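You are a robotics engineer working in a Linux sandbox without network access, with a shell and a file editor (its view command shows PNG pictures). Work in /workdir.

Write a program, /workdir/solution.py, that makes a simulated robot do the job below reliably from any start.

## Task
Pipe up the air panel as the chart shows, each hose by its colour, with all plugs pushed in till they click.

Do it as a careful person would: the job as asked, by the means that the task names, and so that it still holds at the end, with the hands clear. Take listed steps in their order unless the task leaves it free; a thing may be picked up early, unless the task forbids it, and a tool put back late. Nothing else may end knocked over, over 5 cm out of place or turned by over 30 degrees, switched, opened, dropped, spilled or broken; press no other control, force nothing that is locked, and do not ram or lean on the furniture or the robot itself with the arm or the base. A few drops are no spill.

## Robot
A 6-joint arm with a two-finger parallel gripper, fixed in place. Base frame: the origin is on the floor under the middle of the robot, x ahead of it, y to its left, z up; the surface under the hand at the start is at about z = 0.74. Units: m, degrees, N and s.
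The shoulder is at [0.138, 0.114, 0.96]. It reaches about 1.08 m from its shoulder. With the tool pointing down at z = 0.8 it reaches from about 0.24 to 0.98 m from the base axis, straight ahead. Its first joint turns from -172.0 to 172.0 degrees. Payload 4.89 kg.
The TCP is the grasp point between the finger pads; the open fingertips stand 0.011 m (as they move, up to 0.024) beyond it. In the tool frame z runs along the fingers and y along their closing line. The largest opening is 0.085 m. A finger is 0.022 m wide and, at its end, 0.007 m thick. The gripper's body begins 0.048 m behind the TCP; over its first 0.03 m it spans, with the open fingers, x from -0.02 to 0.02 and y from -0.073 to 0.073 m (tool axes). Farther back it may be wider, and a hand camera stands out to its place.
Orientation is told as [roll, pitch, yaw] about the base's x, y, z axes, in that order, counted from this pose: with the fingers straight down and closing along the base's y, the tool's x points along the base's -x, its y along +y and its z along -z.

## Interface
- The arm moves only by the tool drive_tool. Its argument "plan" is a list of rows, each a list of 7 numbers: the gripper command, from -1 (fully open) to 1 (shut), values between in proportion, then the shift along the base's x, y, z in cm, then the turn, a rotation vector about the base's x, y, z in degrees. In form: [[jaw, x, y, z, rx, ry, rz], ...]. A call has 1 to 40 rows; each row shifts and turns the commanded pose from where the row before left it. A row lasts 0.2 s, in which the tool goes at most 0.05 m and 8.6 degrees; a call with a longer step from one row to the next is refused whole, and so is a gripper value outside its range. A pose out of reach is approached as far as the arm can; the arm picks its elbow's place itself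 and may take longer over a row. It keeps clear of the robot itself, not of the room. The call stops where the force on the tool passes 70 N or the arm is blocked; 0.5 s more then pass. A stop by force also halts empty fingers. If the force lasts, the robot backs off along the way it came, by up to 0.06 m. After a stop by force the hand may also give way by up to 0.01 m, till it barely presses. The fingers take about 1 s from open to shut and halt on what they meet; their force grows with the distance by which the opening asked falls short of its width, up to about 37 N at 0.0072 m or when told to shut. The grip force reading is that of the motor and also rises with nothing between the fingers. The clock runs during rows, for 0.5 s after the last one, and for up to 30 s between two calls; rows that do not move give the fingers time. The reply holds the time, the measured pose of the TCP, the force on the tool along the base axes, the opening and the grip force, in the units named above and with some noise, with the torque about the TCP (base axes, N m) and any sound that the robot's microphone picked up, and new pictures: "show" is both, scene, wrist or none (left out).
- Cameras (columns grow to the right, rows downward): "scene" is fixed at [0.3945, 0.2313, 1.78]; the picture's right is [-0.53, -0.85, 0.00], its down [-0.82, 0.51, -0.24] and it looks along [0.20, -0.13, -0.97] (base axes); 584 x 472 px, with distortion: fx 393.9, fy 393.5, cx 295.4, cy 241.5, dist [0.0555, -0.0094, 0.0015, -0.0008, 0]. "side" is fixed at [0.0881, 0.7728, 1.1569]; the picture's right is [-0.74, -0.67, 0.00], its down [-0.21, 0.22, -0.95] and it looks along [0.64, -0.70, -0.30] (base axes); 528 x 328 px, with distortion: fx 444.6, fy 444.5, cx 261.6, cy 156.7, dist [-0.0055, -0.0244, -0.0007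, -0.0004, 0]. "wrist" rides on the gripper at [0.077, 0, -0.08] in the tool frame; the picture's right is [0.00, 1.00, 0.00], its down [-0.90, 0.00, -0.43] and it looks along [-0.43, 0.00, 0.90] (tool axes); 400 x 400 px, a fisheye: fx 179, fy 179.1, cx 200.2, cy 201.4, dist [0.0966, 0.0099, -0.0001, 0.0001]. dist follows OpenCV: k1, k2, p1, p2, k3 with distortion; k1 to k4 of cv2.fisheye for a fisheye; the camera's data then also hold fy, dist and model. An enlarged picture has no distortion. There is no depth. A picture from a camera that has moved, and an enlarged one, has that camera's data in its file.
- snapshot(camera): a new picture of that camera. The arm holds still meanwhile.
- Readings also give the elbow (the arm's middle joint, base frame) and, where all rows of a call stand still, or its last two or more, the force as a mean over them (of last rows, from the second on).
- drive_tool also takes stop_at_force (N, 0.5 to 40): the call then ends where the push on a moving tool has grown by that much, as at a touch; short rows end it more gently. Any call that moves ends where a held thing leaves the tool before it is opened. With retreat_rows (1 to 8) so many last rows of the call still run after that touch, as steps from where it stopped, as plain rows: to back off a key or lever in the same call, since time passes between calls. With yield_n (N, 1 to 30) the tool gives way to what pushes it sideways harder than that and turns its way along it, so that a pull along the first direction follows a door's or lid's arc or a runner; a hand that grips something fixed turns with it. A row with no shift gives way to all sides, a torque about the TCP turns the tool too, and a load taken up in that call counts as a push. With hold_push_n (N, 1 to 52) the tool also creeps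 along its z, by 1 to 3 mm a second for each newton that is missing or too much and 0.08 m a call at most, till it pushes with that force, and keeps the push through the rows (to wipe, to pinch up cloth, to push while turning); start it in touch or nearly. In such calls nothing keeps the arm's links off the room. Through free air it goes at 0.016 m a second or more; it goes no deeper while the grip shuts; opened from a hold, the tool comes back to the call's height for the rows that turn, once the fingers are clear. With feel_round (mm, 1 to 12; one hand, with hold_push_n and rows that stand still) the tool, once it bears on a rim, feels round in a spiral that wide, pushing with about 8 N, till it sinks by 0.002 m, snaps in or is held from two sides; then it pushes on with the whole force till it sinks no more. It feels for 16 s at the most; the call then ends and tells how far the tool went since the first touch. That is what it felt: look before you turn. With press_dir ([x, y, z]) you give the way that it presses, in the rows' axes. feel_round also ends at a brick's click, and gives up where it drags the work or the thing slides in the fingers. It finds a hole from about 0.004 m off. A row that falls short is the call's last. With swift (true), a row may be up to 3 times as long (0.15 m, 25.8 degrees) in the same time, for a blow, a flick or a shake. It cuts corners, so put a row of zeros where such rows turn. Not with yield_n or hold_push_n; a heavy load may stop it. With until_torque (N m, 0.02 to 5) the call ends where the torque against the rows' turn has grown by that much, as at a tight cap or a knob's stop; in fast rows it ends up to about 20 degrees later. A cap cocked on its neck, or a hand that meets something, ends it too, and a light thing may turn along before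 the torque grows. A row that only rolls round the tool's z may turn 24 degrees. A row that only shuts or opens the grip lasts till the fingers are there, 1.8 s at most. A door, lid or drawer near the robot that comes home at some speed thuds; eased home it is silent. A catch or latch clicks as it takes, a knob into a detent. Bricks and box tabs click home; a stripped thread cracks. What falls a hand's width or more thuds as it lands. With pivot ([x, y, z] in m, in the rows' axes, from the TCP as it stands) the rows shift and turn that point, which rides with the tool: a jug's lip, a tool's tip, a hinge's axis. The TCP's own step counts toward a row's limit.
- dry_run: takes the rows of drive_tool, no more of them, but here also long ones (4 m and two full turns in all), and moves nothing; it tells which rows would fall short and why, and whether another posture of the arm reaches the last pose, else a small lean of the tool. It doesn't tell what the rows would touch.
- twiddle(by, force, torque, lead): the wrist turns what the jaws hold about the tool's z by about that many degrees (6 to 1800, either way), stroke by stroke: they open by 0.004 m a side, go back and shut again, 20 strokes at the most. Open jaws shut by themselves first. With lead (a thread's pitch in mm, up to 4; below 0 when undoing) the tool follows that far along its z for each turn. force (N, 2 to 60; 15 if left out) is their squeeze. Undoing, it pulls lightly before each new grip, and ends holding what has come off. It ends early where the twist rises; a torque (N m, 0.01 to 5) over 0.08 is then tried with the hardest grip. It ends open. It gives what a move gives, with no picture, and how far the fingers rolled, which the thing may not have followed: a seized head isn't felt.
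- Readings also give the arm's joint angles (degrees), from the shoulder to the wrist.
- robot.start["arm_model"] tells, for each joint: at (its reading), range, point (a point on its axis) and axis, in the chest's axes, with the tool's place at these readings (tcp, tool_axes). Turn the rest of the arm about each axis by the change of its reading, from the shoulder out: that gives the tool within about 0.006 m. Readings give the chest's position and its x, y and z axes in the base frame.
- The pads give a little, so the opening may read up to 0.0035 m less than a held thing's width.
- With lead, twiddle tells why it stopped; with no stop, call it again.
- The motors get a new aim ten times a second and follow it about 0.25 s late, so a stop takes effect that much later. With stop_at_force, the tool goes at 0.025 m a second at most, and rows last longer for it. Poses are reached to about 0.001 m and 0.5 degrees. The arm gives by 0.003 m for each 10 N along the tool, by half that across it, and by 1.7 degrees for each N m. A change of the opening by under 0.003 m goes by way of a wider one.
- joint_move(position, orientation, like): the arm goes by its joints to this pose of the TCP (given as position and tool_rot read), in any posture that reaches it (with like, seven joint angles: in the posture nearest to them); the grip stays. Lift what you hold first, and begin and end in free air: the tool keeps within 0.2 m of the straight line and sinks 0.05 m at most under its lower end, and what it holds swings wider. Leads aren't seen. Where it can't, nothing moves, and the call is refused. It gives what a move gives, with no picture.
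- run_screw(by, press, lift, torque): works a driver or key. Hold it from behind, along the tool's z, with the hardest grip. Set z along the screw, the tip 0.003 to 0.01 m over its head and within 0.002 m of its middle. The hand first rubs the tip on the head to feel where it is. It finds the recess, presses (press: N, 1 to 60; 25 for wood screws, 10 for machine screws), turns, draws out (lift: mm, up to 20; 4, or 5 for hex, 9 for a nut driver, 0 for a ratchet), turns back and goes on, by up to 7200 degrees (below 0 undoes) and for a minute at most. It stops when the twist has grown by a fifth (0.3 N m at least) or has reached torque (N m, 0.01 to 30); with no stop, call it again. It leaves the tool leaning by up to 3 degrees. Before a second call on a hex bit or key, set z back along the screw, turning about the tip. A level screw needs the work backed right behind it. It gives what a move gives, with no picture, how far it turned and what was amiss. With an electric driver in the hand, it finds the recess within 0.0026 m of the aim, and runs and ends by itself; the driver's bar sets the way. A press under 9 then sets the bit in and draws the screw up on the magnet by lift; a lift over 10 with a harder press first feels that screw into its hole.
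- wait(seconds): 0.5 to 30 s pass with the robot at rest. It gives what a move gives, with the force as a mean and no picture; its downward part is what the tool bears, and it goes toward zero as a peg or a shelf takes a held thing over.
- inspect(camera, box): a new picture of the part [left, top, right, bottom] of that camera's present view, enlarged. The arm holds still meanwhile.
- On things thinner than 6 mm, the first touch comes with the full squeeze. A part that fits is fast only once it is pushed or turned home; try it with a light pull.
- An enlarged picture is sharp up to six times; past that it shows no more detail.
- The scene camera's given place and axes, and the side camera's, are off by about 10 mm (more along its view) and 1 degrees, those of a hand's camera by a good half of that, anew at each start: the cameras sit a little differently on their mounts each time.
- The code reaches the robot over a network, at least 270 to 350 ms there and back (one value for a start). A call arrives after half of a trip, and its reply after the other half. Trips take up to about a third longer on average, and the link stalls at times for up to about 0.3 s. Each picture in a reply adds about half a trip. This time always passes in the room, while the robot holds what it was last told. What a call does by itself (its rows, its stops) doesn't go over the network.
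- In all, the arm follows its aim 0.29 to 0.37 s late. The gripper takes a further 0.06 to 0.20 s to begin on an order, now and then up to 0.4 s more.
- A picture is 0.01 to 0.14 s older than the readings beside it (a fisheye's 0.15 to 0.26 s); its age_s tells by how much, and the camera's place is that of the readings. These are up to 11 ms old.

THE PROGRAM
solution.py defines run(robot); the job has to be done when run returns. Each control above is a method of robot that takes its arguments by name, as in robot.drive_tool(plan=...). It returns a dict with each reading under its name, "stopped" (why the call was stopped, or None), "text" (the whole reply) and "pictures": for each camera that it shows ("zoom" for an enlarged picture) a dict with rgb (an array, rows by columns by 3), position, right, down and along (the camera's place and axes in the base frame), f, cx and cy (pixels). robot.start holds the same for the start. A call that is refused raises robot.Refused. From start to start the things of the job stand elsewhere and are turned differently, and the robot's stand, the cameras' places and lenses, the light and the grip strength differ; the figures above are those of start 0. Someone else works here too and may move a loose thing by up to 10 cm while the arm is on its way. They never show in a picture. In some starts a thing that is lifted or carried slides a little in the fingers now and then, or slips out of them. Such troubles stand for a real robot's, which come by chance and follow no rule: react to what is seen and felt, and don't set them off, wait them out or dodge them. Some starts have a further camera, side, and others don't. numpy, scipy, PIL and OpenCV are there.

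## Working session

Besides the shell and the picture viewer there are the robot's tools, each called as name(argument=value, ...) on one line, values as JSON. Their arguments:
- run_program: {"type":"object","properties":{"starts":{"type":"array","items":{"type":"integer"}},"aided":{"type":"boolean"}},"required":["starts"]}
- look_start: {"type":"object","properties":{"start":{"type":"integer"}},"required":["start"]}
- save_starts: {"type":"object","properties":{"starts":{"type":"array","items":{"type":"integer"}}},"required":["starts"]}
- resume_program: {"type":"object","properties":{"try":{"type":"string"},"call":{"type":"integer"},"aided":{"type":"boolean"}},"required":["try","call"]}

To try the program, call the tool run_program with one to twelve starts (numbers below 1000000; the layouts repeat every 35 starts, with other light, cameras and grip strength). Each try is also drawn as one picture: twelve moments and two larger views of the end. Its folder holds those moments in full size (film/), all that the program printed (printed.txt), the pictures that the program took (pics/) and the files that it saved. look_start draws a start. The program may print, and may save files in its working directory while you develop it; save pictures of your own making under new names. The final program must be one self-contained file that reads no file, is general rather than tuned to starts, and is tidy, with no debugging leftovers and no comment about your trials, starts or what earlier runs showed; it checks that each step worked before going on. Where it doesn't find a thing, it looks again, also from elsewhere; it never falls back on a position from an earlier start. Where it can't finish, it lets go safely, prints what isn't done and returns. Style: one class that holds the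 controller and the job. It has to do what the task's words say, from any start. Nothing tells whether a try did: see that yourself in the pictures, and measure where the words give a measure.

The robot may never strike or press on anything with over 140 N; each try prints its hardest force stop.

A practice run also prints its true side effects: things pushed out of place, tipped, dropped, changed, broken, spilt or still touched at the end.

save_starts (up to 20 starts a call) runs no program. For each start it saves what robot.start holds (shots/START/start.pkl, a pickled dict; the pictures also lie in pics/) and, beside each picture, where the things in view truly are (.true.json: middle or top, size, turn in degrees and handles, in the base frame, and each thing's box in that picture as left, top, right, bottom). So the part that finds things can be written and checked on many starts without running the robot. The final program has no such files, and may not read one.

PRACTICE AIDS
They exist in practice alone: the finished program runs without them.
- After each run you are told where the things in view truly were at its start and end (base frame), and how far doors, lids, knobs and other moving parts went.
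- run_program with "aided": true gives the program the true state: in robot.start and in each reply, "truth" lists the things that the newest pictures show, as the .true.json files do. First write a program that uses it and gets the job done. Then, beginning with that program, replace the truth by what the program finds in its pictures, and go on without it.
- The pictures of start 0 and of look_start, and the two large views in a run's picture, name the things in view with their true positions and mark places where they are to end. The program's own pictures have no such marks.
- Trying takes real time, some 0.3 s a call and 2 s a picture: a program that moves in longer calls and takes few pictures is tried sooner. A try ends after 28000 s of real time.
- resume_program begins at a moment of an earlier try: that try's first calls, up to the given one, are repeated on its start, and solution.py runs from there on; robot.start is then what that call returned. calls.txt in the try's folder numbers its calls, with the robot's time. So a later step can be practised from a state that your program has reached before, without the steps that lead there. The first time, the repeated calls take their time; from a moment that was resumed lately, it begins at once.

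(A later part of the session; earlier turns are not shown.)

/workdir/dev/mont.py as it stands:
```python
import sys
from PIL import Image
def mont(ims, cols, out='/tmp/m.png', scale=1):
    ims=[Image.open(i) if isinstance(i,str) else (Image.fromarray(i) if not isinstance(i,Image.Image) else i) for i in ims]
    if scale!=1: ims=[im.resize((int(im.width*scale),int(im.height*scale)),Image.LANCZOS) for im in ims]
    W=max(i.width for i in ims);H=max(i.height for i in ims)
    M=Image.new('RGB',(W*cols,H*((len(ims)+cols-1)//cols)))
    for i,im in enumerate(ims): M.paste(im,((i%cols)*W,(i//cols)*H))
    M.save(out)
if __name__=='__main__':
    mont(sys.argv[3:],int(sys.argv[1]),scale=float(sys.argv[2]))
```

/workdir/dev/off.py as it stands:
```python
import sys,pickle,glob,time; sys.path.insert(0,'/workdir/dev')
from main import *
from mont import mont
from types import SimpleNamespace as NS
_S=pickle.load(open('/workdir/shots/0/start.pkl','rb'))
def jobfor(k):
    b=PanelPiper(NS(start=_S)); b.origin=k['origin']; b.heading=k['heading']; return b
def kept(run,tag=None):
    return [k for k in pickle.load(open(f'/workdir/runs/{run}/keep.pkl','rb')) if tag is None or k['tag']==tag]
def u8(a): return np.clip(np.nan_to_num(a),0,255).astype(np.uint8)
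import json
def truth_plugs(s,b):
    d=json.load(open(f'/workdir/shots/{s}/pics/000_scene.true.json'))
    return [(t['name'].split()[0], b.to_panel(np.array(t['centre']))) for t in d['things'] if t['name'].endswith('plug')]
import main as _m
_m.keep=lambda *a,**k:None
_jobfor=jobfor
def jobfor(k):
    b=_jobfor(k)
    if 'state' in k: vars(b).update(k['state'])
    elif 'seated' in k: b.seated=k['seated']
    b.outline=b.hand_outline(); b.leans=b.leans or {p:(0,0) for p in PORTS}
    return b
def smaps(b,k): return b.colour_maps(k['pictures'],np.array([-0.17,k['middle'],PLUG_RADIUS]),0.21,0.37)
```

```bash
cd /workdir/dev && sed -n 800,1148p main.py
```

```text
    def lean_for(self, port):
        """The least (pitch, roll) at which the arm reaches a port with room to spare."""
        side = 1 if self.to_base(self.mouth(port))[1] > 0 else -1
        for pitch, roll in ((0, 0), (0, 15), (0, 28), (-10, 28), (-18, 32)):
            grip = Grip(0, 0.004, pitch, side * roll)
            if self.reaches(self.holding_pose(self.mouth(port), 0, grip), 0.005):
                break
        return pitch, side * roll

    def peek(self, tag, grip, **data):  #DEV
        centre = self.tcp() + self.rotation(self.measured_angles() - self.heading * Z) @ [0, 0, FINGERTIP - grip.depth]  #DEV
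        tool = self.rotation(self.measured_angles() - self.heading * Z)  #DEV
        picture = self.look([centre + tool @ [a, b, 0] for a in (-0.05, 0.03) for b in (-0.02, 0.02)])  #DEV
        keep(tag, self, pictures=[picture], grip=tuple(grip), tcp=self.tcp(), tool=tool, truth=self.robot.truth, **data)  #DEV

    def approach(self, port, grip):
        """The poses by which a carried plug comes down in front of a port."""
        return [self.holding_pose(self.mouth(port) - back * X + up * Z, 0, grip)
                for back, up in ((0.08, CARRY_HEIGHT - PORT_HEIGHT), (0.055, 0.008))]

    def plug_in(self, port, grip):
        """Pushes the plug in the hand into a port; True once it has clicked."""
        def pose(back, up, tilt):
            collar = self.mouth(port) - (back - COLLAR) * X + up * Z
            place, angles = self.holding_pose(collar - COLLAR * X, 0, grip)
            turn = self.rotation(angles + tilt * X) @ self.rotation(angles).T
            return collar + turn @ (place - collar), angles + tilt * X

        # A plug whose hose held its tail up was gripped nose down: a tilt about its collar levels it.
        for up, tilt in ((0, 0), (0, -12), (-0.0035, 0), (0.0035, 0), (0, -22)):
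            ready = pose(NOSE + 0.012, up, tilt)
            self.move(ready, step=0.005, stop_at_force=17)
            self.peek('hand', grip, port=port, up=(up, tilt))  #DEV
            if not self.holds_plug():
                return False
            trim = (ready[0] - self.tcp()) * [0, 1, 1]
            self.move(*((pose(back, up, tilt)[0] + trim, ready[1]) for back in (NOSE + 0.008, COLLAR - 0.009)),
                      step=0.002, stop_at_force=17)
            if "snap" in str(self.reply.get("heard")):
                self.seated.add(port)
                return True
            self.move(ready, step=0.005, stop_at_force=17)
        self.move(pose(0.06, 0.01, 0), step=0.01)
        return False

    def set_down(self, place, heading, grip):
        """Lays the plug in the hand, if there still is one, on the table and lets go."""
        pose = self.holding_pose(place, heading, grip)
        if self.holds_plug():
            print("put back")  #DEV
            here, angles = self.present_pose()
            above = self.withdrawn(pose, CARRY_HEIGHT - place[2])
            self.move((np.r_[min(here[0], -0.06), here[1], above[0][2]], angles), above, pose,
                      step=0.005, stop_at_force=6)
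        self.let_go()

    def free_spot(self, maps, port, grip):
        """The roomiest place in front of a port at which the hand can lay a plug down; or None."""
        spots = self.grid(np.array([-0.11, PORTS[port], PLUG_RADIUS + 0.002]), X, Y, 0.04, 0.03, 0.01).reshape(-1, 3)
        room = self.sample(maps, ndimage.distance_transform_edt(maps["things"] < 0.5), spots[:, :2])
        return next((spot for spot in spots[np.argsort(-room)] if self.hand_fits(self.holding_pose(spot, 0, grip))), None)

    def connect(self, maps, close, plug, grip, port):
        """Takes a plug to a port; where it does not go in, lays it down again."""
        heading = self.wrist_heading(plug.centre, plug.heading)
        self.take(self.holding_pose(plug.centre, heading, grip), PLUG_OPENING)
        if not self.holds_plug():
            self.let_go()
            return
        grip = self.grip_as_taken(plug.centre, heading, grip)
        self.peek('grasp', grip, port=port)  #DEV
        # A plug whose nose lies under a hose is drawn out before it is lifted.
        places = [plug.centre + 0.002 * Z]
        behind = places[0] - 0.035 * self.spin(heading) @ X
        if (self.clutter(close, plug.centre, heading, (10, 36), (9, 15)) > 0.02 and behind[0] > TABLE_EDGE + 0.015
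                and self.hand_fits(self.holding_pose(behind, heading, grip))):
            print("retreat")  #DEV
            places.append(behind)
        route = [self.holding_pose(place, heading, grip) for place in places]
        route.append(self.withdrawn(route[-1], CARRY_HEIGHT - PLUG_RADIUS))
        leaning = grip._replace(roll=self.leans[port][1])
        if not self.move(*route, *self.approach(port, leaning), step=0.02, stop_at_force=6):
            self.set_down(places[-1], heading, grip)
        elif self.plug_in(port, leaning):
            self.note_move(plug, self.mouth(port) - COLLAR * X)
            self.let_go()
        elif (spot := self.free_spot(maps, port, grip)) is None:
            self.set_down(places[-1], heading, grip)
        else:
            self.note_move(plug, spot)
            self.set_down(spot, 0, grip)

    def advance(self, maps, end, port, crowded):
        """Takes a plug to its port or, if it has none yet or offers no hold, into the open."""
        plug = end.plug
        if port and plug.score and self.mishaps_at(plug.centre) % 3 < 2:
            close = self.look_closely(plug.centre, plug.heading)
            seen = self.fit_plug(close, self.layers(close, plug.colour), plug.colour, plug.centre,
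                                 plug.heading + np.arange(-14, 15, 2), 0.009)
            print("hover", np.round(seen.centre - plug.centre, 4), seen.heading - plug.heading, round(seen.score, 2))  #DEV
            if seen.score < 0.7:
                print("unseen")  #DEV
                self.mishaps.append(plug.centre)
                return
            grip = self.plan_grip(close, seen, self.leans[port][0], crowded)
            print("grip", grip)  #DEV
            if grip:
                self.connect(maps, close, seen, grip, port)
                return
        self.clear_plug(maps, end, 0.09 if port else 0.16)

    # --------------------------------------------------------------- mending

    def take_from_port(self, port, gap):
        """Shuts the fingers on the plug in a port; gives the grip."""
        grip = Grip(-0.002, 0.006, *self.leans[port])
        self.mishaps.append(self.mouth(port))
        self.first_gaps.pop(port, None)
        self.take(self.holding_pose(self.mouth(port) - (COLLAR + gap) * X, 0, grip), PLUG_OPENING)
        return grip

    def press_home(self, port, gap):
        """Pushes a plug that has been drawn some way out of its port back in."""
        grip = self.take_from_port(port, gap)
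        if self.holds_plug():
            self.move(self.holding_pose(self.mouth(port) - (COLLAR - 0.009) * X, 0, grip), step=0.002, stop_at_force=17)
        elif gap > 0.004 or self.holds(-np.inf, 0.008):
            self.seated.remove(port)
        self.let_go()

    def unplug(self, maps, port, lift=0.0):
        """Draws the plug out of a port and lays it on the table.

        With a lift it raises the hose by that much instead, and plugs it in again.
        """
        grip = self.take_from_port(port, self.gaps.pop(port, 0))
        spot = self.free_spot(maps, port, grip._replace(roll=0))
        out = self.holding_pose(self.mouth(port) - 0.055 * X, 0, grip)
        if spot is None or not self.holds_plug() or not self.move(out, step=0.003, stop_at_force=20):
            self.let_go()
            return
        self.seated.remove(port)
        if lift:
            self.move(self.within_reach(out[0] - 0.04 * X + lift * Z, out[1]), step=0.02, stop_at_force=6)
            if self.move(*self.approach(port, grip), step=0.02, stop_at_force=6) and self.plug_in(port, grip):
                self.let_go()
                return
        self.set_down(spot, 0, grip._replace(roll=0))

    def untangle(self, maps, outer):
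        """Frees a long hose from the others: takes it off its valve and lifts it clear by its outer plug."""
        if self.seated.issuperset((outer, MATES[outer])):
            self.unplug(maps, MATES[outer])
            if MATES[outer] not in self.seated:
                self.unplug(maps, outer, lift=HOSE_LENGTH[COLOURS[outer]])

    def mend(self, maps, half, ports):
        """Presses these plugs home again; where one keeps creeping out, the long hose is caught and taut."""
        if any(self.mishaps_at(self.mouth(port)) in (2, 4) for port in ports):
            self.untangle(maps, half.outermost)
        for port in ports:
            if port in self.gaps:
                self.press_home(port, self.gaps.pop(port))

    # --------------------------------------------------------------- the job

    def survey(self, middle):
        """Pictures of one half of the table."""
        self.place_camera(np.array([-0.19, middle, 0.38]), [0, 0, 0])
        return [self.look(self.grid(np.array([-0.14, middle + side, 0.0]), X, Y, 0.18, 0.18, 0.18))
                for side in (-0.175, 0.175)]

    def find_sleeve(self, pictures, port):
        """How far the plug in a port stands out, by the ends of its sleeve, and how that contrasts with its flanks."""
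        mix, front = SLEEVES[COLOURS[port]]
        grid = self.grid(self.mouth(port) + [-0.025, 0, 0.006], -X, Y, 0.025, 0.015, 0.00025)
        back, aside = -grid[:, 0, 0], abs(grid[0, :, 1] - PORTS[port])
        image = np.nan_to_num(self.rectify(pictures, grid)) + 10
        slope = ndimage.gaussian_filter1d(np.log(image[:, aside < 0.0031].mean(axis=1)) @ mix, 3, order=1)
        gaps = np.arange(-0.003, 0.012, 0.00025)
        rise, fall = (np.interp(gaps + edge, back, slope) for edge in (front, front + SLEEVE_LENGTH))
        gap = gaps[np.argmax(rise - fall)]
        across = np.median(np.log(image[abs(back - COLLAR - gap) < 0.008]) @ mix, axis=0)
        return gap, np.percentile(across[aside < 0.004], 25) - np.median(across[aside > 0.01])

    def check_seats(self, pictures, middle, ports):
        """Strikes off the ports whose plug has come out, and notes the gaps of those that are not fully home."""
        maps = self.colour_maps(pictures, np.array([-0.03, middle, PORT_HEIGHT]), 0.04, 0.37)
        for port in self.seated.intersection(ports):
            gap, contrast = self.find_sleeve(pictures, port)
            centre = self.mouth(port)[:2] - (COLLAR + gap) * X[:2]
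            shown = np.mean([self.patch(maps, maps[COLOURS[port]], centre, 0, (-6, 0), side)
                             for side in ((-5, -3), (3, 5))])
            self.gaps.pop(port, None)
            if max(shown, contrast) < 0.3:
                print("seat lost", port, round(shown, 2), round(gap, 4))  #DEV
                self.seated.remove(port)
            elif gap > min(0.0016, self.first_gaps.setdefault(port, gap) + 0.0011):
                print("seat gap", port, round(shown, 2), round(gap, 4))  #DEV
                self.gaps[port] = gap

    @staticmethod
    def misplaced(colour, ports, partners):
        """The fewest ports whose plugs must come out, for hoses that join these ends to fit the chart."""
        hoses = [(ports[end], ports[partner]) for end, partner in enumerate(partners) if end < partner]
        return min(([port for hose, route in zip(hoses, routes) for port in hose if port and port not in route]
                    for routes in permutations(CHART[colour])), key=len)

    def loose_ends(self, maps, colour, margin):
        """The loose ends of the hoses of a colour; also notes the ports that plainly hold a wrong hose.

        The goals of each end are the ports that it may go to by all pairings within the margin of doubt,
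        and whether its hose would then loop.
        """
        ends, ports, ways = self.find_ends(maps, colour)
        print(colour, [(port or np.round(p.centre[:2], 3).tolist(), round(p.heading), round(p.score, 2)) for p, port in zip(ends, ports)])  #DEV
        if not ends:
            return []
        loose = [end for end, port in enumerate(ports) if not port]
        free = [port for hose in CHART[colour] for port in hose if port not in ports]
        # A hose that is loose at both ends goes to its cylinder first, and to its valve after.
        first = [port for port in free if MATES[port] in free and not port.isdigit()]
        pairings = self.pair_up(ends, ways)
        readings = []
        for doubt, partners in pairings:
            wanted = [MATES.get(ports[partner]) for partner in partners]
            if not self.misplaced(colour, ports, partners):
                readings.append((doubt, partners, {(end, port) for end in loose for port in free
                                                   if port == wanted[end] or not wanted[end] and port in first}))
        print("ways", [(round(c), w) for c, w in pairings], len(readings))  #DEV
        least, partners, _ = readings[0]
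        self.astray[colour] = self.misplaced(colour, ports, pairings[0][1]) if least > pairings[0][0] + 25 else []
        sure = set.intersection(*(moves for doubt, _, moves in readings if doubt <= least + margin))
        found = []
        for end in loose:
            plug, partner = ends[end], partners[end]
            way, back = ways[end][partner], ways[partner][end]
            if back.cost < way.cost and np.linalg.norm(back.points[-1] - plug.centre[:2]) < 0.035:
                way = Way(back.cost, back.points[::-1], back.headings[::-1] + 180)
            bend = way.headings[-1] - way.headings[0] + plug.heading - ends[partner].heading
            goals = {port: not ports[partner] and (bend > 0) != (PORTS[port] > PORTS[MATES[port]])
                     for other, port in sure if other == end}
            found.append(LooseEnd(plug, way, ends[partner].centre if ports[partner] else None, goals))
        return found

    def in_the_way(self, port, plug):
        """Whether the hose from a port would come to arch over a plug."""
        hose = CHART[COLOURS[port]][0]
        closes_bow = COLOURS[port] in SHORT and self.seated.intersection(hose)
        places = [PORTS.get(end, AIR_OUTLET[1]) for end in (hose if closes_bow else [port])]
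        return plug.centre[0] > -0.135 and min(places) - 0.028 < plug.centre[1] < max(places) + 0.028

    def may_fall(self, maps, end):
        """Whether a plug is at the table's edge, or only a short hold is left before its hose hangs over it."""
        margin = end.plug.centre[0] - TABLE_EDGE
        overhangs = margin < 0.085 * self.direction(end.plug.heading)[0]
        hold = self.plan_hose_grip(maps, end.way) if overhangs else None
        return margin < 0.028 or (hold is not None and hold[0] < 6)

    def choose_step(self, maps, ends, half, due, in_vain):
        """The best next step: a loose end, and the port to take it to or None to move it into the open."""
        steps = []
        for end in ends:
            mishaps = self.mishaps_at(end.plug.centre)
            clearing = 0.2 + 0.25 * in_vain + mishaps
            if self.may_fall(maps, end):
                steps.append((clearing - 2, end, None))
            if not end.goals:
                hold = self.plan_hose_grip(maps, end.way)
                steps.append((clearing + 12 + (0.15 * hold[0] if hold else 9), end, None))
            for port in set(end.goals).intersection(due):
                # The hose nearer to the panel takes the inner ports.
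                nearness = 1 - end.plug.centre[0] / TABLE_EDGE
                rank = due.index(port) + 0.6 * end.goals[port] + 0.55 * (
                    nearness if port == half.outermost else 1 - nearness)
                # A long hose that is carried out over a short one would wind round it.
                if COLOURS[port] in SHORT and half.outermost not in self.seated:
                    rank += 2
                for other in ends:
                    if other is not end and self.in_the_way(port, other.plug):
                        steps.append((rank + 3.9 + 0.25 * in_vain + self.mishaps_at(other.plug.centre), other, None))
                        rank += 4.5
                # A plug too near to the panel for the hand comes out before a hose can shut it in.
                if end.plug.centre[0] > -0.04 and not self.plan_grip(maps, end.plug, 0, crowded=True):
                    rank = rank / 10 - 1
                ready = mishaps < 2 and self.plan_grip(maps, end.plug, self.leans[port][0])
                steps.append((rank + (mishaps if ready else clearing), end, port))
        return min(steps, key=lambda step: step[0], default=(0, None, None))[1:]

    def work_on(self, half, due):
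        """Fills the ports of one half that are due; True if a first look shows them all rightly filled."""
        in_vain = 0
        for count in range(20):
            middle = half.middle + (0, 0.07, -0.07)[in_vain // 2 % 3]
            pictures = self.survey(middle)
            keep('survey', self, pictures=pictures, middle=middle)  #DEV
            self.check_seats(pictures, middle, half.ports)
            maps = self.colour_maps(pictures, np.array([-0.17, middle, PLUG_RADIUS]), 0.21, 0.37)
            mendable = [port for port in half.ports if self.mishaps_at(self.mouth(port)) < 5]
            if proud := [port for port in mendable if port in self.gaps and MATES[port] in self.seated]:
                self.mend(maps, half, proud)
                continue
            colours = {COLOURS[port] for port in half.ports if port not in self.seated or len(CHART[COLOURS[port]]) > 1}
            margin = 8 if in_vain < 4 else 0
            ends = [end for colour in sorted(colours) for end in self.loose_ends(maps, colour, margin)]
            if wrong := [port for port in mendable if port in self.astray.get(COLOURS[port], [])]:
                print("seat wrong", wrong)  #DEV
                self.unplug(maps, wrong[0])
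                continue
            if self.seated.issuperset(due):
                return count == 0
            end, port = self.choose_step(maps, ends, half, due, in_vain)
            print("-->", end and end.plug, port)  #DEV
            if end:
                self.advance(maps, end, port, crowded=in_vain > 0)
            in_vain = 0 if port in self.seated else in_vain + 1
            if end and in_vain:
                self.mishaps.append(end.plug.centre)
            if in_vain == 7:
                break
        return False

    def fill_ports(self):
        """Works through the stages; True once a last look at both halves shows every plug in its port."""
        return any(self.work_on(half, due) and self.seated.issuperset(PORTS) for half, due in STAGES)

    def pipe_up(self):
        """Does the job, and tells what is left undone."""
        checked = False
        try:
            self.set_opening(PLUG_OPENING)
            if self.find_panel():
                self.leans = {port: self.lean_for(port) for port in PORTS}
                checked = self.fill_ports()
            else:
                print("The panel was not found.")
        except self.robot.Refused as refusal:
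            print(f"A call was refused: {refusal}")
            here, angles = self.present_pose()
            if self.jaw > 0.99:
                self.move((np.r_[here[:2], FINGERTIP], angles), step=0.005, stop_at_force=6)
            self.let_go()
        faulty = set(self.gaps).union(*self.astray.values())
        missing = [port for port in PORTS if port not in self.seated or port in faulty]
        if missing:
            print(f"Not done: the right hose is not fully home in {', '.join(missing)}.")
        else:
            print("All hoses are plugged in." if checked else "Not done: the last check of the plugs.")
```

```bash
cd /workdir; ls; ls runs 2>/dev/null | tail -14; cat dev/lg.sh; cat dev/cr.py; cat dev/t67.py; cat dev/harness.py
```

```text
__pycache__
dev
pics
runs
shots
solution.py
start0
039_start446
039_start447
040_start448
040_start449
040_start450
040_start452
040_start453
040_start454
040_start456
040_start482
040_start491
040_start517
040_start552
040_start587
#!/bin/bash
# compact log: decisions + calls that stopped / heard (clean snaps, hovers and plug lists hidden unless $3)
grep -vE "^   d |^   #[0-9]+ (inspect|dry_run|t.* e[0-9.]+ $)" /workdir/runs/$1/log.txt | grep -vE "${3:-^(black|blue|white|red|ways|hover|calib)|^grip Grip|heard: snap}" | sed -e 's/np.float64(\([^)]*\))/\1/g' -e 's/Plug(colour=//; s/centre=array//; s/, score=/ s/; s/heading=//; s/, *0.007\]/]/' -e 's/the force on the tool changed by as much.*/force/' -e 's/\(\.[0-9]\{3\}\)[0-9]*/\1/g' -e 's/ r\[[^]]*\]//; s/ e[0-9.]* / /' | cut -c1-${2:-150}
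# offline view of a clean run: cr.py RUN L|R [from] [to] -> /tmp/cr.png
from off import *
from PIL import Image
from off import _S
def load(run):
    out={}
    for f in sorted(glob.glob(f'/workdir/runs/{run}/pics/*.json')):
        if 'true' in f: continue
        d=json.load(open(f)); d={k:np.array(v) if isinstance(v,list) else v for k,v in d.items()}
        d['rgb']=np.array(Image.open(f[:-5]+'.png').convert('RGB')); n,c=f.split('/')[-1][:-5].split('_'); out[int(n),c]=d
    return out
def calibrated(run):
    P=load(run)
    st=dict(_S,pictures={c:P[0,c] for c in ('scene','wrist')})
    st['position']=np.array(P[0,'wrist']['position'])-FINGERS_DOWN@CAMERA_IN_TOOL
    snaps=iter([p for (n,c),p in P.items() if n and c=='wrist'])
    b=PanelPiper(NS(start=st,snapshot=lambda camera:{'pictures':{'wrist':next(snaps)}}))
    it=iter([p for (n,c),p in P.items() if c=='zoom'])
    b.zoom=lambda p:next(it); b.place_camera=lambda *a:True
    assert b.find_panel()
    del b.zoom,b.place_camera
    b.leans={p:b.lean_for(p) for p in PORTS}
    Z_={n:b.corrected(p,b.camera_error) for (n,c),p in P.items() if c=='zoom'}
    S=[(n,[Z_[n],Z_[n+1]],b.to_panel(Z_[n]['position'])[1]) for n in Z_ if n+1 in Z_ and b.to_panel(Z_[n]['position'])[2]>0.3]
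    return b,Z_,S
def view(b,pics,mid,label='',hx=0.17,hy=0.27,cell=0.001):
    im=u8(b.rectify(pics,b.grid(np.array([-0.14,mid,0.007]),-X,-Y,hx,hy,cell))).copy()
    cv2.putText(im,str(label),(3,im.shape[0]-6),0,0.6,(255,255,0),2); return im
if __name__=='__main__':
    b,Z_,S=calibrated(sys.argv[1]); L=sys.argv[2]=='L'
    ims=[view(b,p,0.12 if L else -0.31,n) for n,p,m in S if (m>-0.1)==L]
    print(len(ims))
    a,z=(int(v) for v in (sys.argv[3:5] or (0,12)))
    mont(ims[a:z],3,'/tmp/cr.png')
# collect, per survey and port: rectified patch, shown, believed state
from cr import *
import io, contextlib
from multiprocessing import Pool
def one(run):
    out=[]
    for k in kept(run,'survey'):
        b=jobfor(k); mid=k['middle']; half=LEFT if mid>-0.1 else RIGHT; pics=k['pictures']
        maps=b.colour_maps(pics,np.array([-0.03,mid,PORT_HEIGHT]),0.04,0.37)
        for port in half.ports:
            gap,con=b.find_sleeve(pics,port); c=b.mouth(port)[:2]-(COLLAR+gap)*X[:2]
            shown=np.mean([b.patch(maps,maps[COLOURS[port]],c,0,(-6,0),s) for s in ((-5,-3),(3,5))])
            im=u8(b.rectify(pics,b.grid(b.mouth(port)+[-0.025,0,0.006],-X,Y,0.04,0.02,0.0005)))
            out.append(dict(run=run,call=k['call'],port=port,seated=port in b.seated,gap=gap,shown=max(shown,con),im=im))
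    return out
if __name__=='__main__':
    runs=sorted(r.split('/')[-2] for p in sys.argv[1:] for r in glob.glob(f'/workdir/runs/{p}_*/keep.pkl'))
    with Pool(2) as p: R=sum(p.map(one,runs,1),[])
    pickle.dump(R,open('/tmp/seats2.pkl','wb')); print(len(R))
    for c in CHART:
        for s in (True,False):
            v=np.array([r['shown'] for r in R if COLOURS[r['port']]==c and r['seated']==s and not(r['run'].endswith('447') and r['port']=='4' and r['call']>285)])
            print(c,s,len(v),np.percentile(v,[0,0.5,1,2,5,50,95,98,99,99.5,100]).round(2))


# ---- development harness
import copy as _copy, base64 as _b64, pickle as _pickle, traceback as _tb, builtins as _bi
_LOG = open('log.txt', 'w'); KEEP = []
def print(*a, **k):
    _bi.print(*a, file=_LOG, flush=True)
    if a and isinstance(a[0], str) and a[0].startswith(('Not', 'All', 'DONE')): _bi.print(*a)
def keep(tag, job, **data):
    KEEP.append(dict(tag=tag, origin=job.origin.copy(), heading=job.heading, call=job.robot.n, truths=list(job.robot.truths), state=_copy.deepcopy({k: v for k, v in vars(job).items() if k not in ('robot', 'reply', 'lens')}), **data))
class _Logged:
    def __init__(s, robot): s._r = robot; s.start = robot.start; s.Refused = robot.Refused; s.n = 0; s.truth = None; s.truths = []
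    def __getattr__(s, name):
        def call(**kw):
            r = getattr(s._r, name)(**kw); s.n += 1; s.truth = r.get('truth'); s.truths = (s.truths + [s.truth])[-2:]
            if name == 'drive_tool':
                extra = [l for l in r['text'].split('\n') if not l.startswith(('t:','position','tool_rot','force:','torque','opening','grip_force','joint','elbow','chest','mean','hardest','stops so'))]
                print(f"   #{s.n} t{r['t']} n{len(kw['plan'])} p{r['position']} r{r['tool_rot']} F{r['force']} o{r['opening']} e{r['joint angles'][3]}", str(extra or '')[:200])
            elif name != 'dry_run' or 'short' in r['text']: print(f"   #{s.n} {name}", r['text'][:110] if name == 'dry_run' else '')
            return r
        return call
def run(robot):
    if 'RESUME' in globals():
        job = PanelPiper.__new__(PanelPiper); vars(job).update(_pickle.loads(_b64.b64decode(RESUME)))
        job.lens['rgb'] = np.zeros(job.lens['rgb'], np.uint8)
        job.robot = _Logged(robot); job.reply = robot.start; job.adopt_pose()
    else: job = PanelPiper(_Logged(robot))
    job.robot.job = job
    try: develop(job)
    except Exception:
        print(_tb.format_exc()); _bi.print(_tb.format_exc()[-600:])
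    finally: _pickle.dump(KEEP, open('keep.pkl', 'wb'))
```

```bash
cd /workdir; dev/lg.sh 040_start517 130 | awk '/#19[0-9]|#2[0-4][0-9]/{f=1} f' | head -120; cd dev; python3 cr.py 040_start517 L 3 18
```

```text
   #235 t583.3 n18 p[0.804, 0.191, 0.798] F[-2.0, -0.2, -0.5] o0.013 ["stopped in row 11: force
   #239 t590.7 n18 p[0.803, 0.191, 0.793] F[-0.6, 0.1, -0.2] o0.013 ["stopped in row 11: force
   #243 t598.3 n19 p[0.805, 0.191, 0.796] F[-1.1, -0.5, -0.7] o0.013 ["stopped in row 12: force
   #247 t606.3 n18 p[0.812, 0.192, 0.803] F[-2.5, 0.1, 1.1] o0.013 ["stopped in row 14: force
   #251 t615.2 n19 p[0.809, 0.191, 0.790] F[-0.6, 0.0, 0.7] o0.013 ["stopped in row 17: force
put back
--> 'black', ([-0.084, -0.06 ]), -48.0 snp.float32(0.849)) 2
unseen
--> 'black', ([-0.02 ,  0.04 ]), 6.0 snp.float32(0.989)) 2
grip None
tug 5 [-0.06   0.037  0.   ] -15 (0, 0) -> [-0.13  -0.083] plug to [-0.09 -0.08] 0.056
   #273 t664.5 n28 p[0.734, 0.323, 0.770] F[1.7, 0.2, 0.4] o0.003 ["stopped in row 7: force
--> 'black', ([-0.025,  0.055]), 8.0 snp.float32(0.967)) 2
grip None
tug 2 [-0.052  0.051  0.   ] -2 (0, 0) -> [-0.142  0.161] plug to [-0.115  0.165] 0.056
--> 'black', ([-0.061,  0.163]), 42.0 snp.float32(0.692)) 2
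clutter 0.05
retreat
   #301 t726.4 n23 p[0.745, 0.416, 0.829] F[2.5, 0.5, -3.8] o0.013 ["stopped in row 8: force
put back
--> 'black', ([-0.129,  0.133,  0.007     ]), 495.0 s0.0) 2
tug 5 [-0.1    0.102  0.   ] -55 (0, 0) -> [-0.17   0.162] plug to [-0.199  0.193] 0.061
--> 'black', ([-0.17 ,  0.136]), 116.0 snp.float32(0.688)) 2
   #330 t809.2 n19 p[0.822, 0.191, 0.798] F[-1.9, -0.5, 0.0] o0.013 ["stopped in row 19: force
   #334 t818.3 n18 p[0.817, 0.192, 0.794] F[-3.1, 0.2, -0.7] o0.013 ["stopped in row 17: force
   #342 t837.4 n18 p[0.824, 0.191, 0.802] F[-1.6, 0.0, -0.2] o0.013 ["stopped in row 18: force
   #346 t846.6 n18 p[0.814, 0.191, 0.789] F[-2.3, -0.3, -0.8] o0.013 ["stopped in row 16: force
put back
--> 'black', ([-0.200, -0.076,  0.007     ]), 178.0 s0.0) 2
tug 4 [-0.161 -0.078  0.   ] -2 (0, 0) -> [-0.161 -0.048] plug to [-0.2   -0.047] 0.067
   #362 t885.8 n16 p[0.675, 0.194, 0.771] F[-0.3, 0.0, 1.3] o0.010 ["stopped in row 15: force
--> 'black', ([-0.197, -0.069,  0.007     ]), 169.0 s0.0) 2
tug 7 [-0.147 -0.078  0.   ] -1 (0, 0) -> [-0.147 -0.048] plug to [-0.198 -0.04 ] 0.067
   #372 t906.4 n16 p[0.689, 0.195, 0.770] F[0.4, 0.1, 0.9] o0.010 ["stopped in row 15: force
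--> 'black', ([-0.199, -0.078,  0.007     ]), 180.0 s0.0) 2
tug 11 [-0.133 -0.077  0.   ] 10 (0, 0) -> [-0.113 -0.017] plug to [-0.178 -0.025] 0.064
--> 'black', ([-0.164, -0.003,  0.007     ]), 159.0 s0.0) 2
tug 4 [-0.128 -0.018  0.   ] -24 (0, 0) -> [-0.158  0.002] plug to [-0.195  0.016] 0.066
--> 'black', ([-0.167, -0.045]), -80.0 snp.float32(0.911)) 2
All hoses are plugged in.
calib [2, 6, 3, 4, 4, 4, 4] 0.27 [ 1.7 -0.5 -3.9  0.7 -9.9 -3.7] [0.8373 0.2746 0.7402] 0.06
17
```

View /tmp/cr.png

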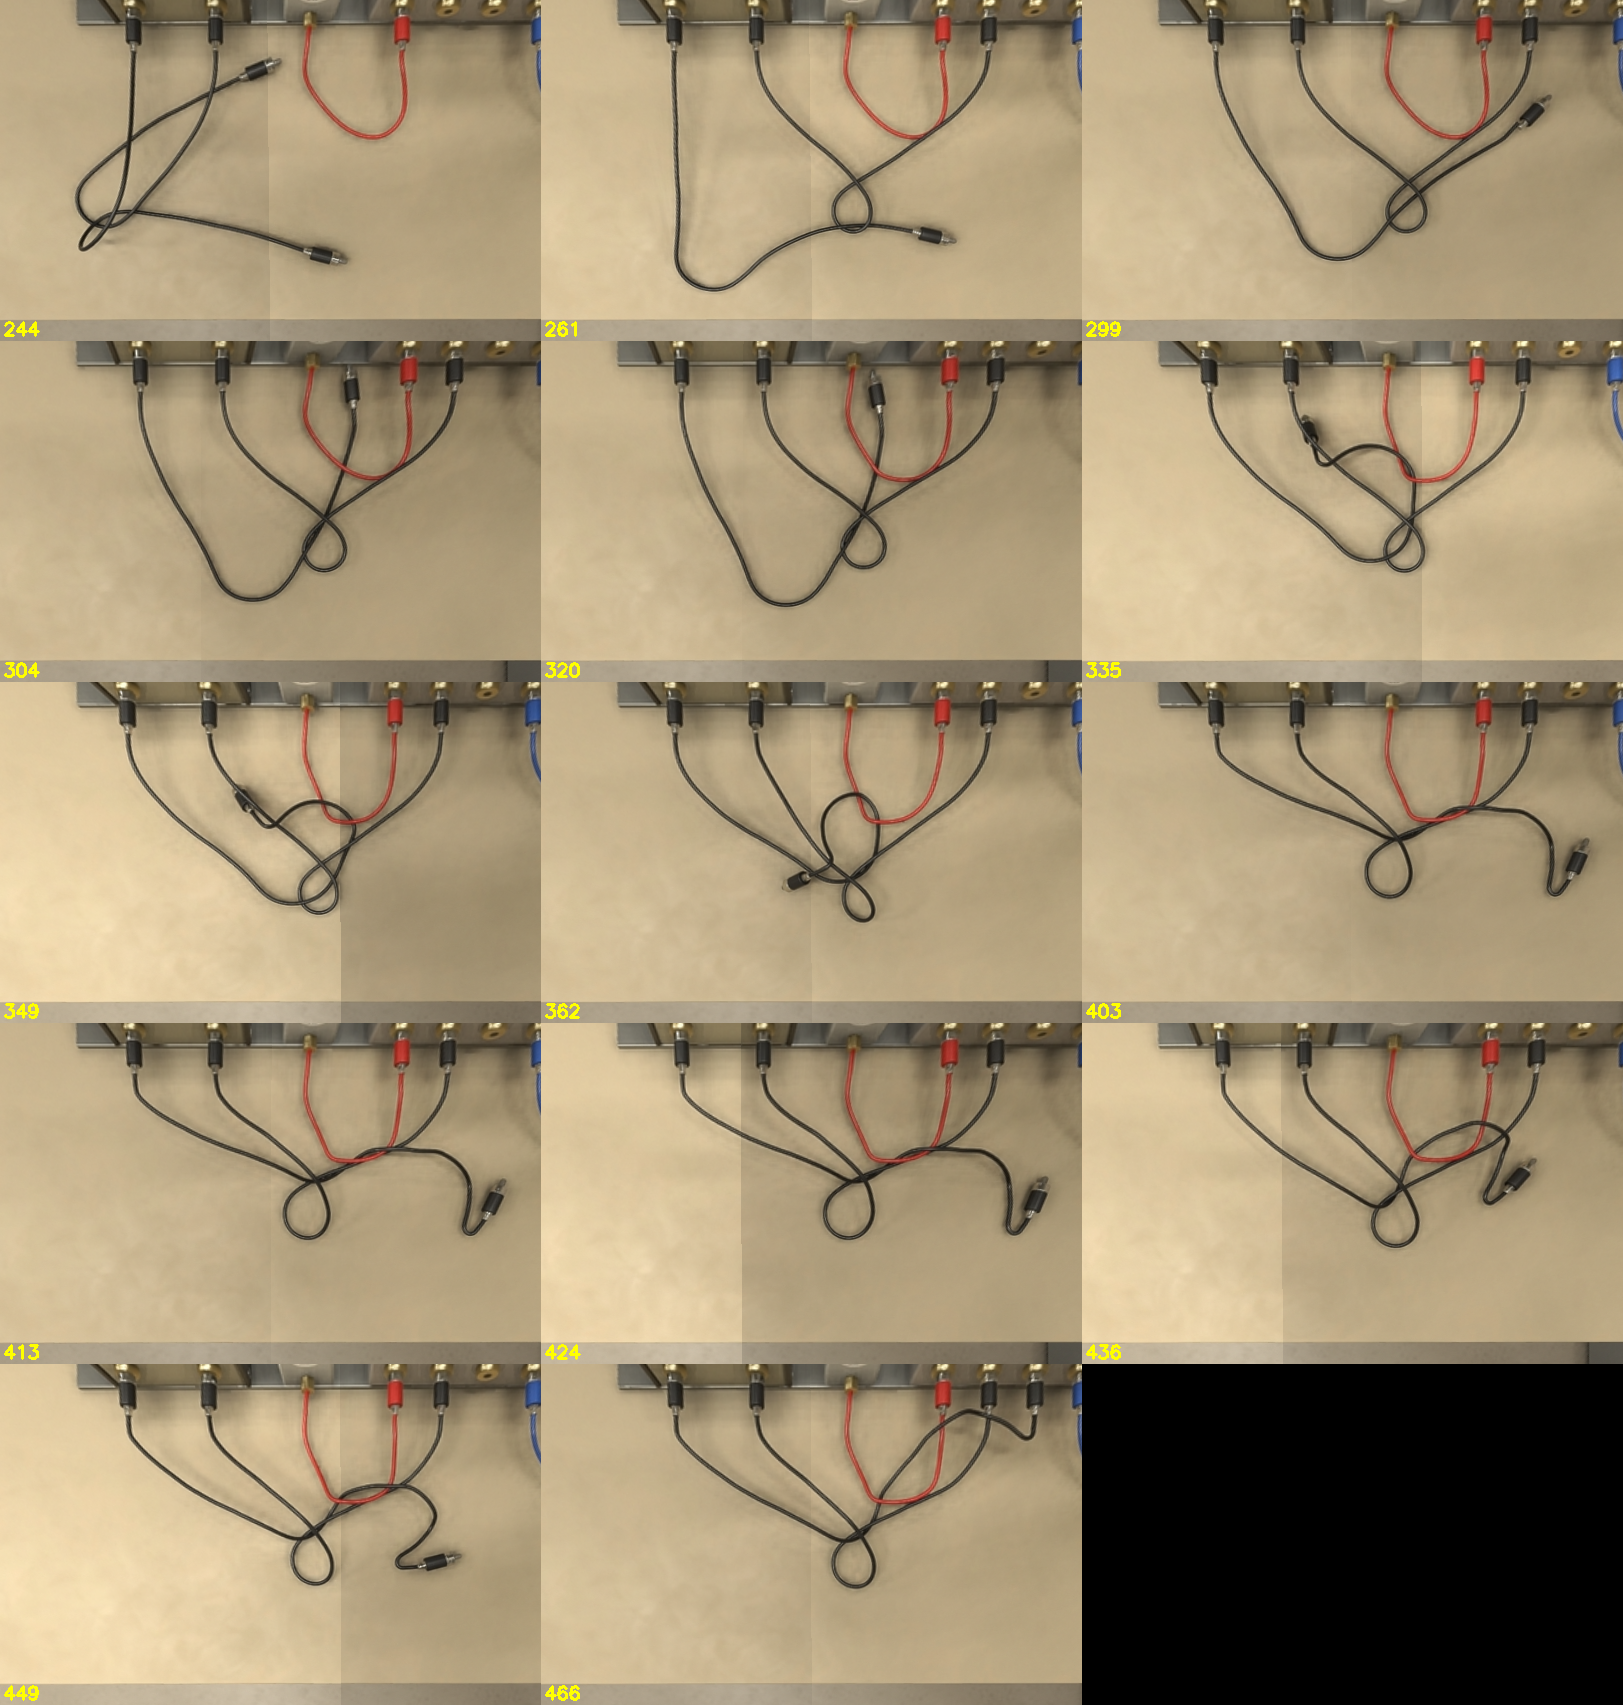

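```bash
cd /workdir/dev; cat t59.py; cat t58.py; cat off.py; sed -n '/#22[0-9] /,/#256 /p' ../runs/040_start517/log.txt | cut -c1-200 | head -70
```

```text
from off import *
out=[]
for a in sys.argv[1:]:
    run,c0,c1=a.split(':')
    for k in kept(run):
        if int(c0)<=k['call']<=int(c1) and k['tag']!='survey':
            im=np.ascontiguousarray(cv2.resize(k['pictures'][0]['rgb'],(250,250))); cv2.putText(im,f"{run[9:]}#{k['call']} {k['tag']} {k.get('up','')}",(5,242),0,0.45,(255,255,0),1); out.append(im)
            if 'grip' in k: print(run,k['call'],k['tag'],np.round(k['grip'],4))
mont(out,6,out='/tmp/a.png')
# gaps measured at each survey
from off import *
for d in sorted(sum((glob.glob(f'/workdir/runs/{p}*') for p in sys.argv[1:]),[])):
    run=d.split('/')[-1]; G={}
    for k in kept(run,'survey'):
        b=jobfor(k); half=LEFT if k['middle']>-0.1 else RIGHT
        for p in half.ports:
            if p in b.seated: G.setdefault(p,[]).append(round(1000*b.seat_gap(k['pictures'],p),1))
    print(run[9:],' '.join(f"{p[-3:].strip()}:{min(v)}..{max(v)}>{v[-1]}" for p,v in G.items()))
import sys,pickle,glob,time; sys.path.insert(0,'/workdir/dev')
from main import *
from mont import mont
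from types import SimpleNamespace as NS
_S=pickle.load(open('/workdir/shots/0/start.pkl','rb'))
def jobfor(k):
    b=PanelPiper(NS(start=_S)); b.origin=k['origin']; b.heading=k['heading']; return b
def kept(run,tag=None):
    return [k for k in pickle.load(open(f'/workdir/runs/{run}/keep.pkl','rb')) if tag is None or k['tag']==tag]
def u8(a): return np.clip(np.nan_to_num(a),0,255).astype(np.uint8)
import json
def truth_plugs(s,b):
    d=json.load(open(f'/workdir/shots/{s}/pics/000_scene.true.json'))
    return [(t['name'].split()[0], b.to_panel(np.array(t['centre']))) for t in d['things'] if t['name'].endswith('plug')]
import main as _m
_m.keep=lambda *a,**k:None
_jobfor=jobfor
def jobfor(k):
    b=_jobfor(k)
    if 'state' in k: vars(b).update(k['state'])
    elif 'seated' in k: b.seated=k['seated']
    b.outline=b.hand_outline(); b.leans=b.leans or {p:(0,0) for p in PORTS}
    return b
def smaps(b,k): return b.colour_maps(k['pictures'],np.array([-0.17,k['middle'],PLUG_RADIUS]),0.21,0.37)
   #220 t545.0 n1 p[0.816, 0.2346, 0.8012] r[0.0, 0.0, 0.3] F[-0.2, -1.0, -0.3] o0.0206 e66.1 
   #221 t546.8 n4 p[0.8168, 0.2343, 0.8706] r[0.0, 0.0, 0.3] F[0.2, 0.0, -0.8] o0.0206 e62.8 
   d [ 0.6 -0.7 -0.4] [0.  0.  0.2]
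   #222 t549.5 n9 p[0.7234, 0.3943, 1.0404] r[0.0, 0.0, 0.3] F[0.1, 0.4, -0.4] o0.0206 e52.0 
   d [-0.1 -1.3  0.5] [0.  0.  0.2]
   #223 inspect 
   #224 inspect 
black [('STOP OUT', 0, 1.0), ('STOP IN', 0, 1.0), ('1', 0, 1.0), ([-0.205, 0.002], -104, np.float32(0.99))]
ways [(3, [3, 2, 1, 0]), (52, [1, 0, 3, 2]), (54, [2, 3, 0, 1])] 1
--> Plug(colour='black', centre=array([-0.205,  0.002,  0.007]), heading=-104.0, score=np.float32(0.99303544)) 2
   #225 t556.1 n16 p[0.6134, 0.2038, 0.9003] r[-0.2, -0.1, -103.7] F[-0.8, 0.7, 0.4] o0.0206 e103.0 
   d [0.4 1.  0.4] [-0.1 -0.2  0.2]
   #226 inspect 
hover [0.    0.001 0.   ] -2.0 1.0
grip Grip(shift=-0.002, depth=np.float64(0.006), pitch=0, roll=0)
   #227 t557.8 n1 p[0.6134, 0.2038, 0.9003] r[-0.2, -0.1, -103.7] F[-0.6, 0.7, -0.3] o0.0206 e103.0 
   #228 t560.0 n6 p[0.6327, 0.2812, 0.8352] r[-0.1, 0.1, -105.9] F[0.0, -0.3, 0.1] o0.0206 e98.0 
   d [ 0.6  0.8 -0.1] [ 0.1 -0.1  0. ]
   #229 t564.2 n16 p[0.6318, 0.2821, 0.7662] r[-0.1, 0.1, -105.9] F[0.1, -0.4, 0.7] o0.0206 e100.1 
   d [-0.3  1.7  0.9] [ 0.1 -0.1  0. ]
   #230 t565.8 n1 p[0.6318, 0.2821, 0.7662] r[-0.1, 0.1, -105.9] F[0.6, 0.8, -0.3] o0.0135 e100.1 
   #231 inspect 
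   #232 t577.6 n23 p[0.7779, 0.1929, 0.8076] r[0.0, 0.0, -0.4] F[-0.3, 0.1, 0.1] o0.0135 e77.5 
   d [-0.3  1.3  0.4] [ 0.   0.  -0.5]
   #233 t579.8 n6 p[0.7933, 0.1921, 0.7993] r[0.0, 0.1, 0.1] F[-0.2, 1.1, -0.1] o0.0135 e74.3 
   d [0.1 0.4 0.1] [0.1 0.  0. ]
   #234 inspect 
   #235 t583.3 n18 p[0.804, 0.1916, 0.7982] r[0.0, 0.3, 0.1] F[-2.0, -0.2, -0.5] o0.0135 e71.7 ["stopped in row 11: the force on the tool changed by as much as was asked; the commanded pose now lies o
   #236 t585.3 n5 p[0.7937, 0.1922, 0.8001] r[0.0, 0.2, 0.1] F[0.4, 0.6, 0.1] o0.0135 e74.0 
   d [0.5 0.5 0.9] [0.2 0.  0. ]
   #237 t587.1 n4 p[0.7901, 0.1919, 0.7942] r[0.1, -12.0, 0.1] F[0.1, 1.1, -0.4] o0.0135 e86.0 
   d [ 0.5  0.3 -0. ] [-0.   0.1  0.1]
   #238 inspect 
   #239 t590.7 n18 p[0.8031, 0.191, 0.7937] r[0.2, -11.8, 0.1] F[-0.6, 0.1, -0.2] o0.0135 e83.3 ["stopped in row 11: the force on the tool changed by as much as was asked; the commanded pose now lies 
   #240 t592.7 n5 p[0.7896, 0.1919, 0.7941] r[0.1, -11.8, 0.1] F[0.6, -0.4, 0.6] o0.0135 e86.0 
   d [-0.   0.3 -0.1] [0.2 0.1 0.1]
   #241 t594.5 n4 p[0.7927, 0.1914, 0.7953] r[0.1, -0.2, 0.0] F[-0.8, -0.3, 0.1] o0.0135 e74.9 
   d [-0.5 -0.3 -0.4] [-0.2  0.1 -0.1]
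   #242 inspect 
   #243 t598.3 n19 p[0.8052, 0.1918, 0.796] r[0.1, -0.2, 0.0] F[-1.1, -0.5, -0.7] o0.0135 e71.9 ["stopped in row 12: the force on the tool changed by as much as was asked; the commanded pose now lies 
   #244 t600.3 n5 p[0.7937, 0.1913, 0.7961] r[0.1, 0.0, 0.0] F[0.3, -0.8, -0.3] o0.0135 e74.5 
   d [ 0.5 -0.4  0.4] [ 0.   0.1 -0.1]
   #245 t602.0 n4 p[0.7937, 0.1914, 0.8033] r[0.1, 0.0, 0.0] F[-0.2, -0.2, 0.3] o0.0135 e74.3 
   d [ 0.5 -0.3  0.6] [ 0.   0.1 -0.1]
   #246 inspect 
   #247 t606.3 n18 p[0.8128, 0.1923, 0.8038] r[0.1, -0.1, 0.0] F[-2.5, 0.1, 1.1] o0.0135 e69.8 ["stopped in row 14: the force on the tool changed by as much as was asked; the commanded pose now lies o
   #248 t608.5 n6 p[0.7939, 0.1915, 0.8025] r[0.1, -0.1, 0.0] F[1.3, 0.4, -0.4] o0.0135 e74.2 
   d [ 0.7 -0.2 -0.2] [-0.1  0.1 -0.1]
   #249 t610.5 n5 p[0.7877, 0.1924, 0.7892] r[0.0, -21.9, 0.0] F[-0.4, 0.0, 0.5] o0.0135 e93.7 
   d [ 0.2  0.8 -0.3] [ 0.1  0.  -0.1]
   #250 inspect 
   #251 t615.2 n19 p[0.8092, 0.1914, 0.7902] r[0.0, -21.9, 0.0] F[-0.6, 0.0, 0.7] o0.0135 e89.6 ["stopped in row 17: the force on the tool changed by as much as was asked; the commanded pose now lies 
   #252 t617.6 n7 p[0.788, 0.1908, 0.79] r[0.0, -21.9, 0.0] F[0.5, -0.8, 0.4] o0.0135 e93.7 
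   d [ 0.5 -0.8  0.5] [ 0.1  0.  -0.1]
   #253 t619.5 n5 p[0.7733, 0.1917, 0.8092] r[0.0, 0.0, 0.0] F[-0.3, -0.1, -0.7] o0.0135 e78.5 
   d [0.1 0.1 0. ] [ 0.   0.  -0.1]
put back
   #254 t627.9 n37 p[0.6847, 0.1821, 0.768] r[-0.1, 0.0, 0.0] F[0.9, 0.3, 1.0] o0.0135 e97.6 
   d [ 1.5  0.6 -0.2] [ 0.  -0.1 -0.1]
   #255 t629.3 n1 p[0.6846, 0.1821, 0.7679] r[-0.1, 0.0, 0.0] F[0.3, -0.4, -0.1] o0.0205 e97.6 
   #256 t631.1 n4 p[0.6849, 0.1826, 0.837] r[-0.1, 0.0, 0.0] F[-0.5, 0.5, 0.0] o0.0205 e95.5 
```

```bash
cd /workdir/dev; python3 t59.py 040_start517:205:251 040_start453:188:224 040_start517:318:346 | head -30
```

```text
040_start517 215 grasp [-1.4e-03  2.6e-03  0.0e+00  1.5e+01]
040_start517 218 hand [-0.0014  0.0026  0.      0.    ]
040_start517 231 grasp [-0.0035  0.0051  0.      0.    ]
040_start517 234 hand [-0.0035  0.0051  0.      0.    ]
040_start517 238 hand [-0.0035  0.0051  0.      0.    ]
040_start517 242 hand [-0.0035  0.0051  0.      0.    ]
040_start517 246 hand [-0.0035  0.0051  0.      0.    ]
040_start517 250 hand [-0.0035  0.0051  0.      0.    ]
040_start453 203 grasp [-0.0023  0.0024  0.      0.    ]
040_start453 206 hand [-0.0023  0.0024  0.      0.    ]
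040_start453 210 hand [-0.0023  0.0024  0.      0.    ]
040_start453 214 hand [-0.0023  0.0024  0.      0.    ]
040_start453 218 hand [-0.0023  0.0024  0.      0.    ]
040_start453 222 hand [-0.0023  0.0024  0.      0.    ]
040_start517 326 grasp [0.0008 0.0062 0.     0.    ]
040_start517 329 hand [0.0008 0.0062 0.     0.    ]
040_start517 333 hand [0.0008 0.0062 0.     0.    ]
040_start517 337 hand [0.0008 0.0062 0.     0.    ]
040_start517 341 hand [0.0008 0.0062 0.     0.    ]
040_start517 345 hand [0.0008 0.0062 0.     0.    ]
```

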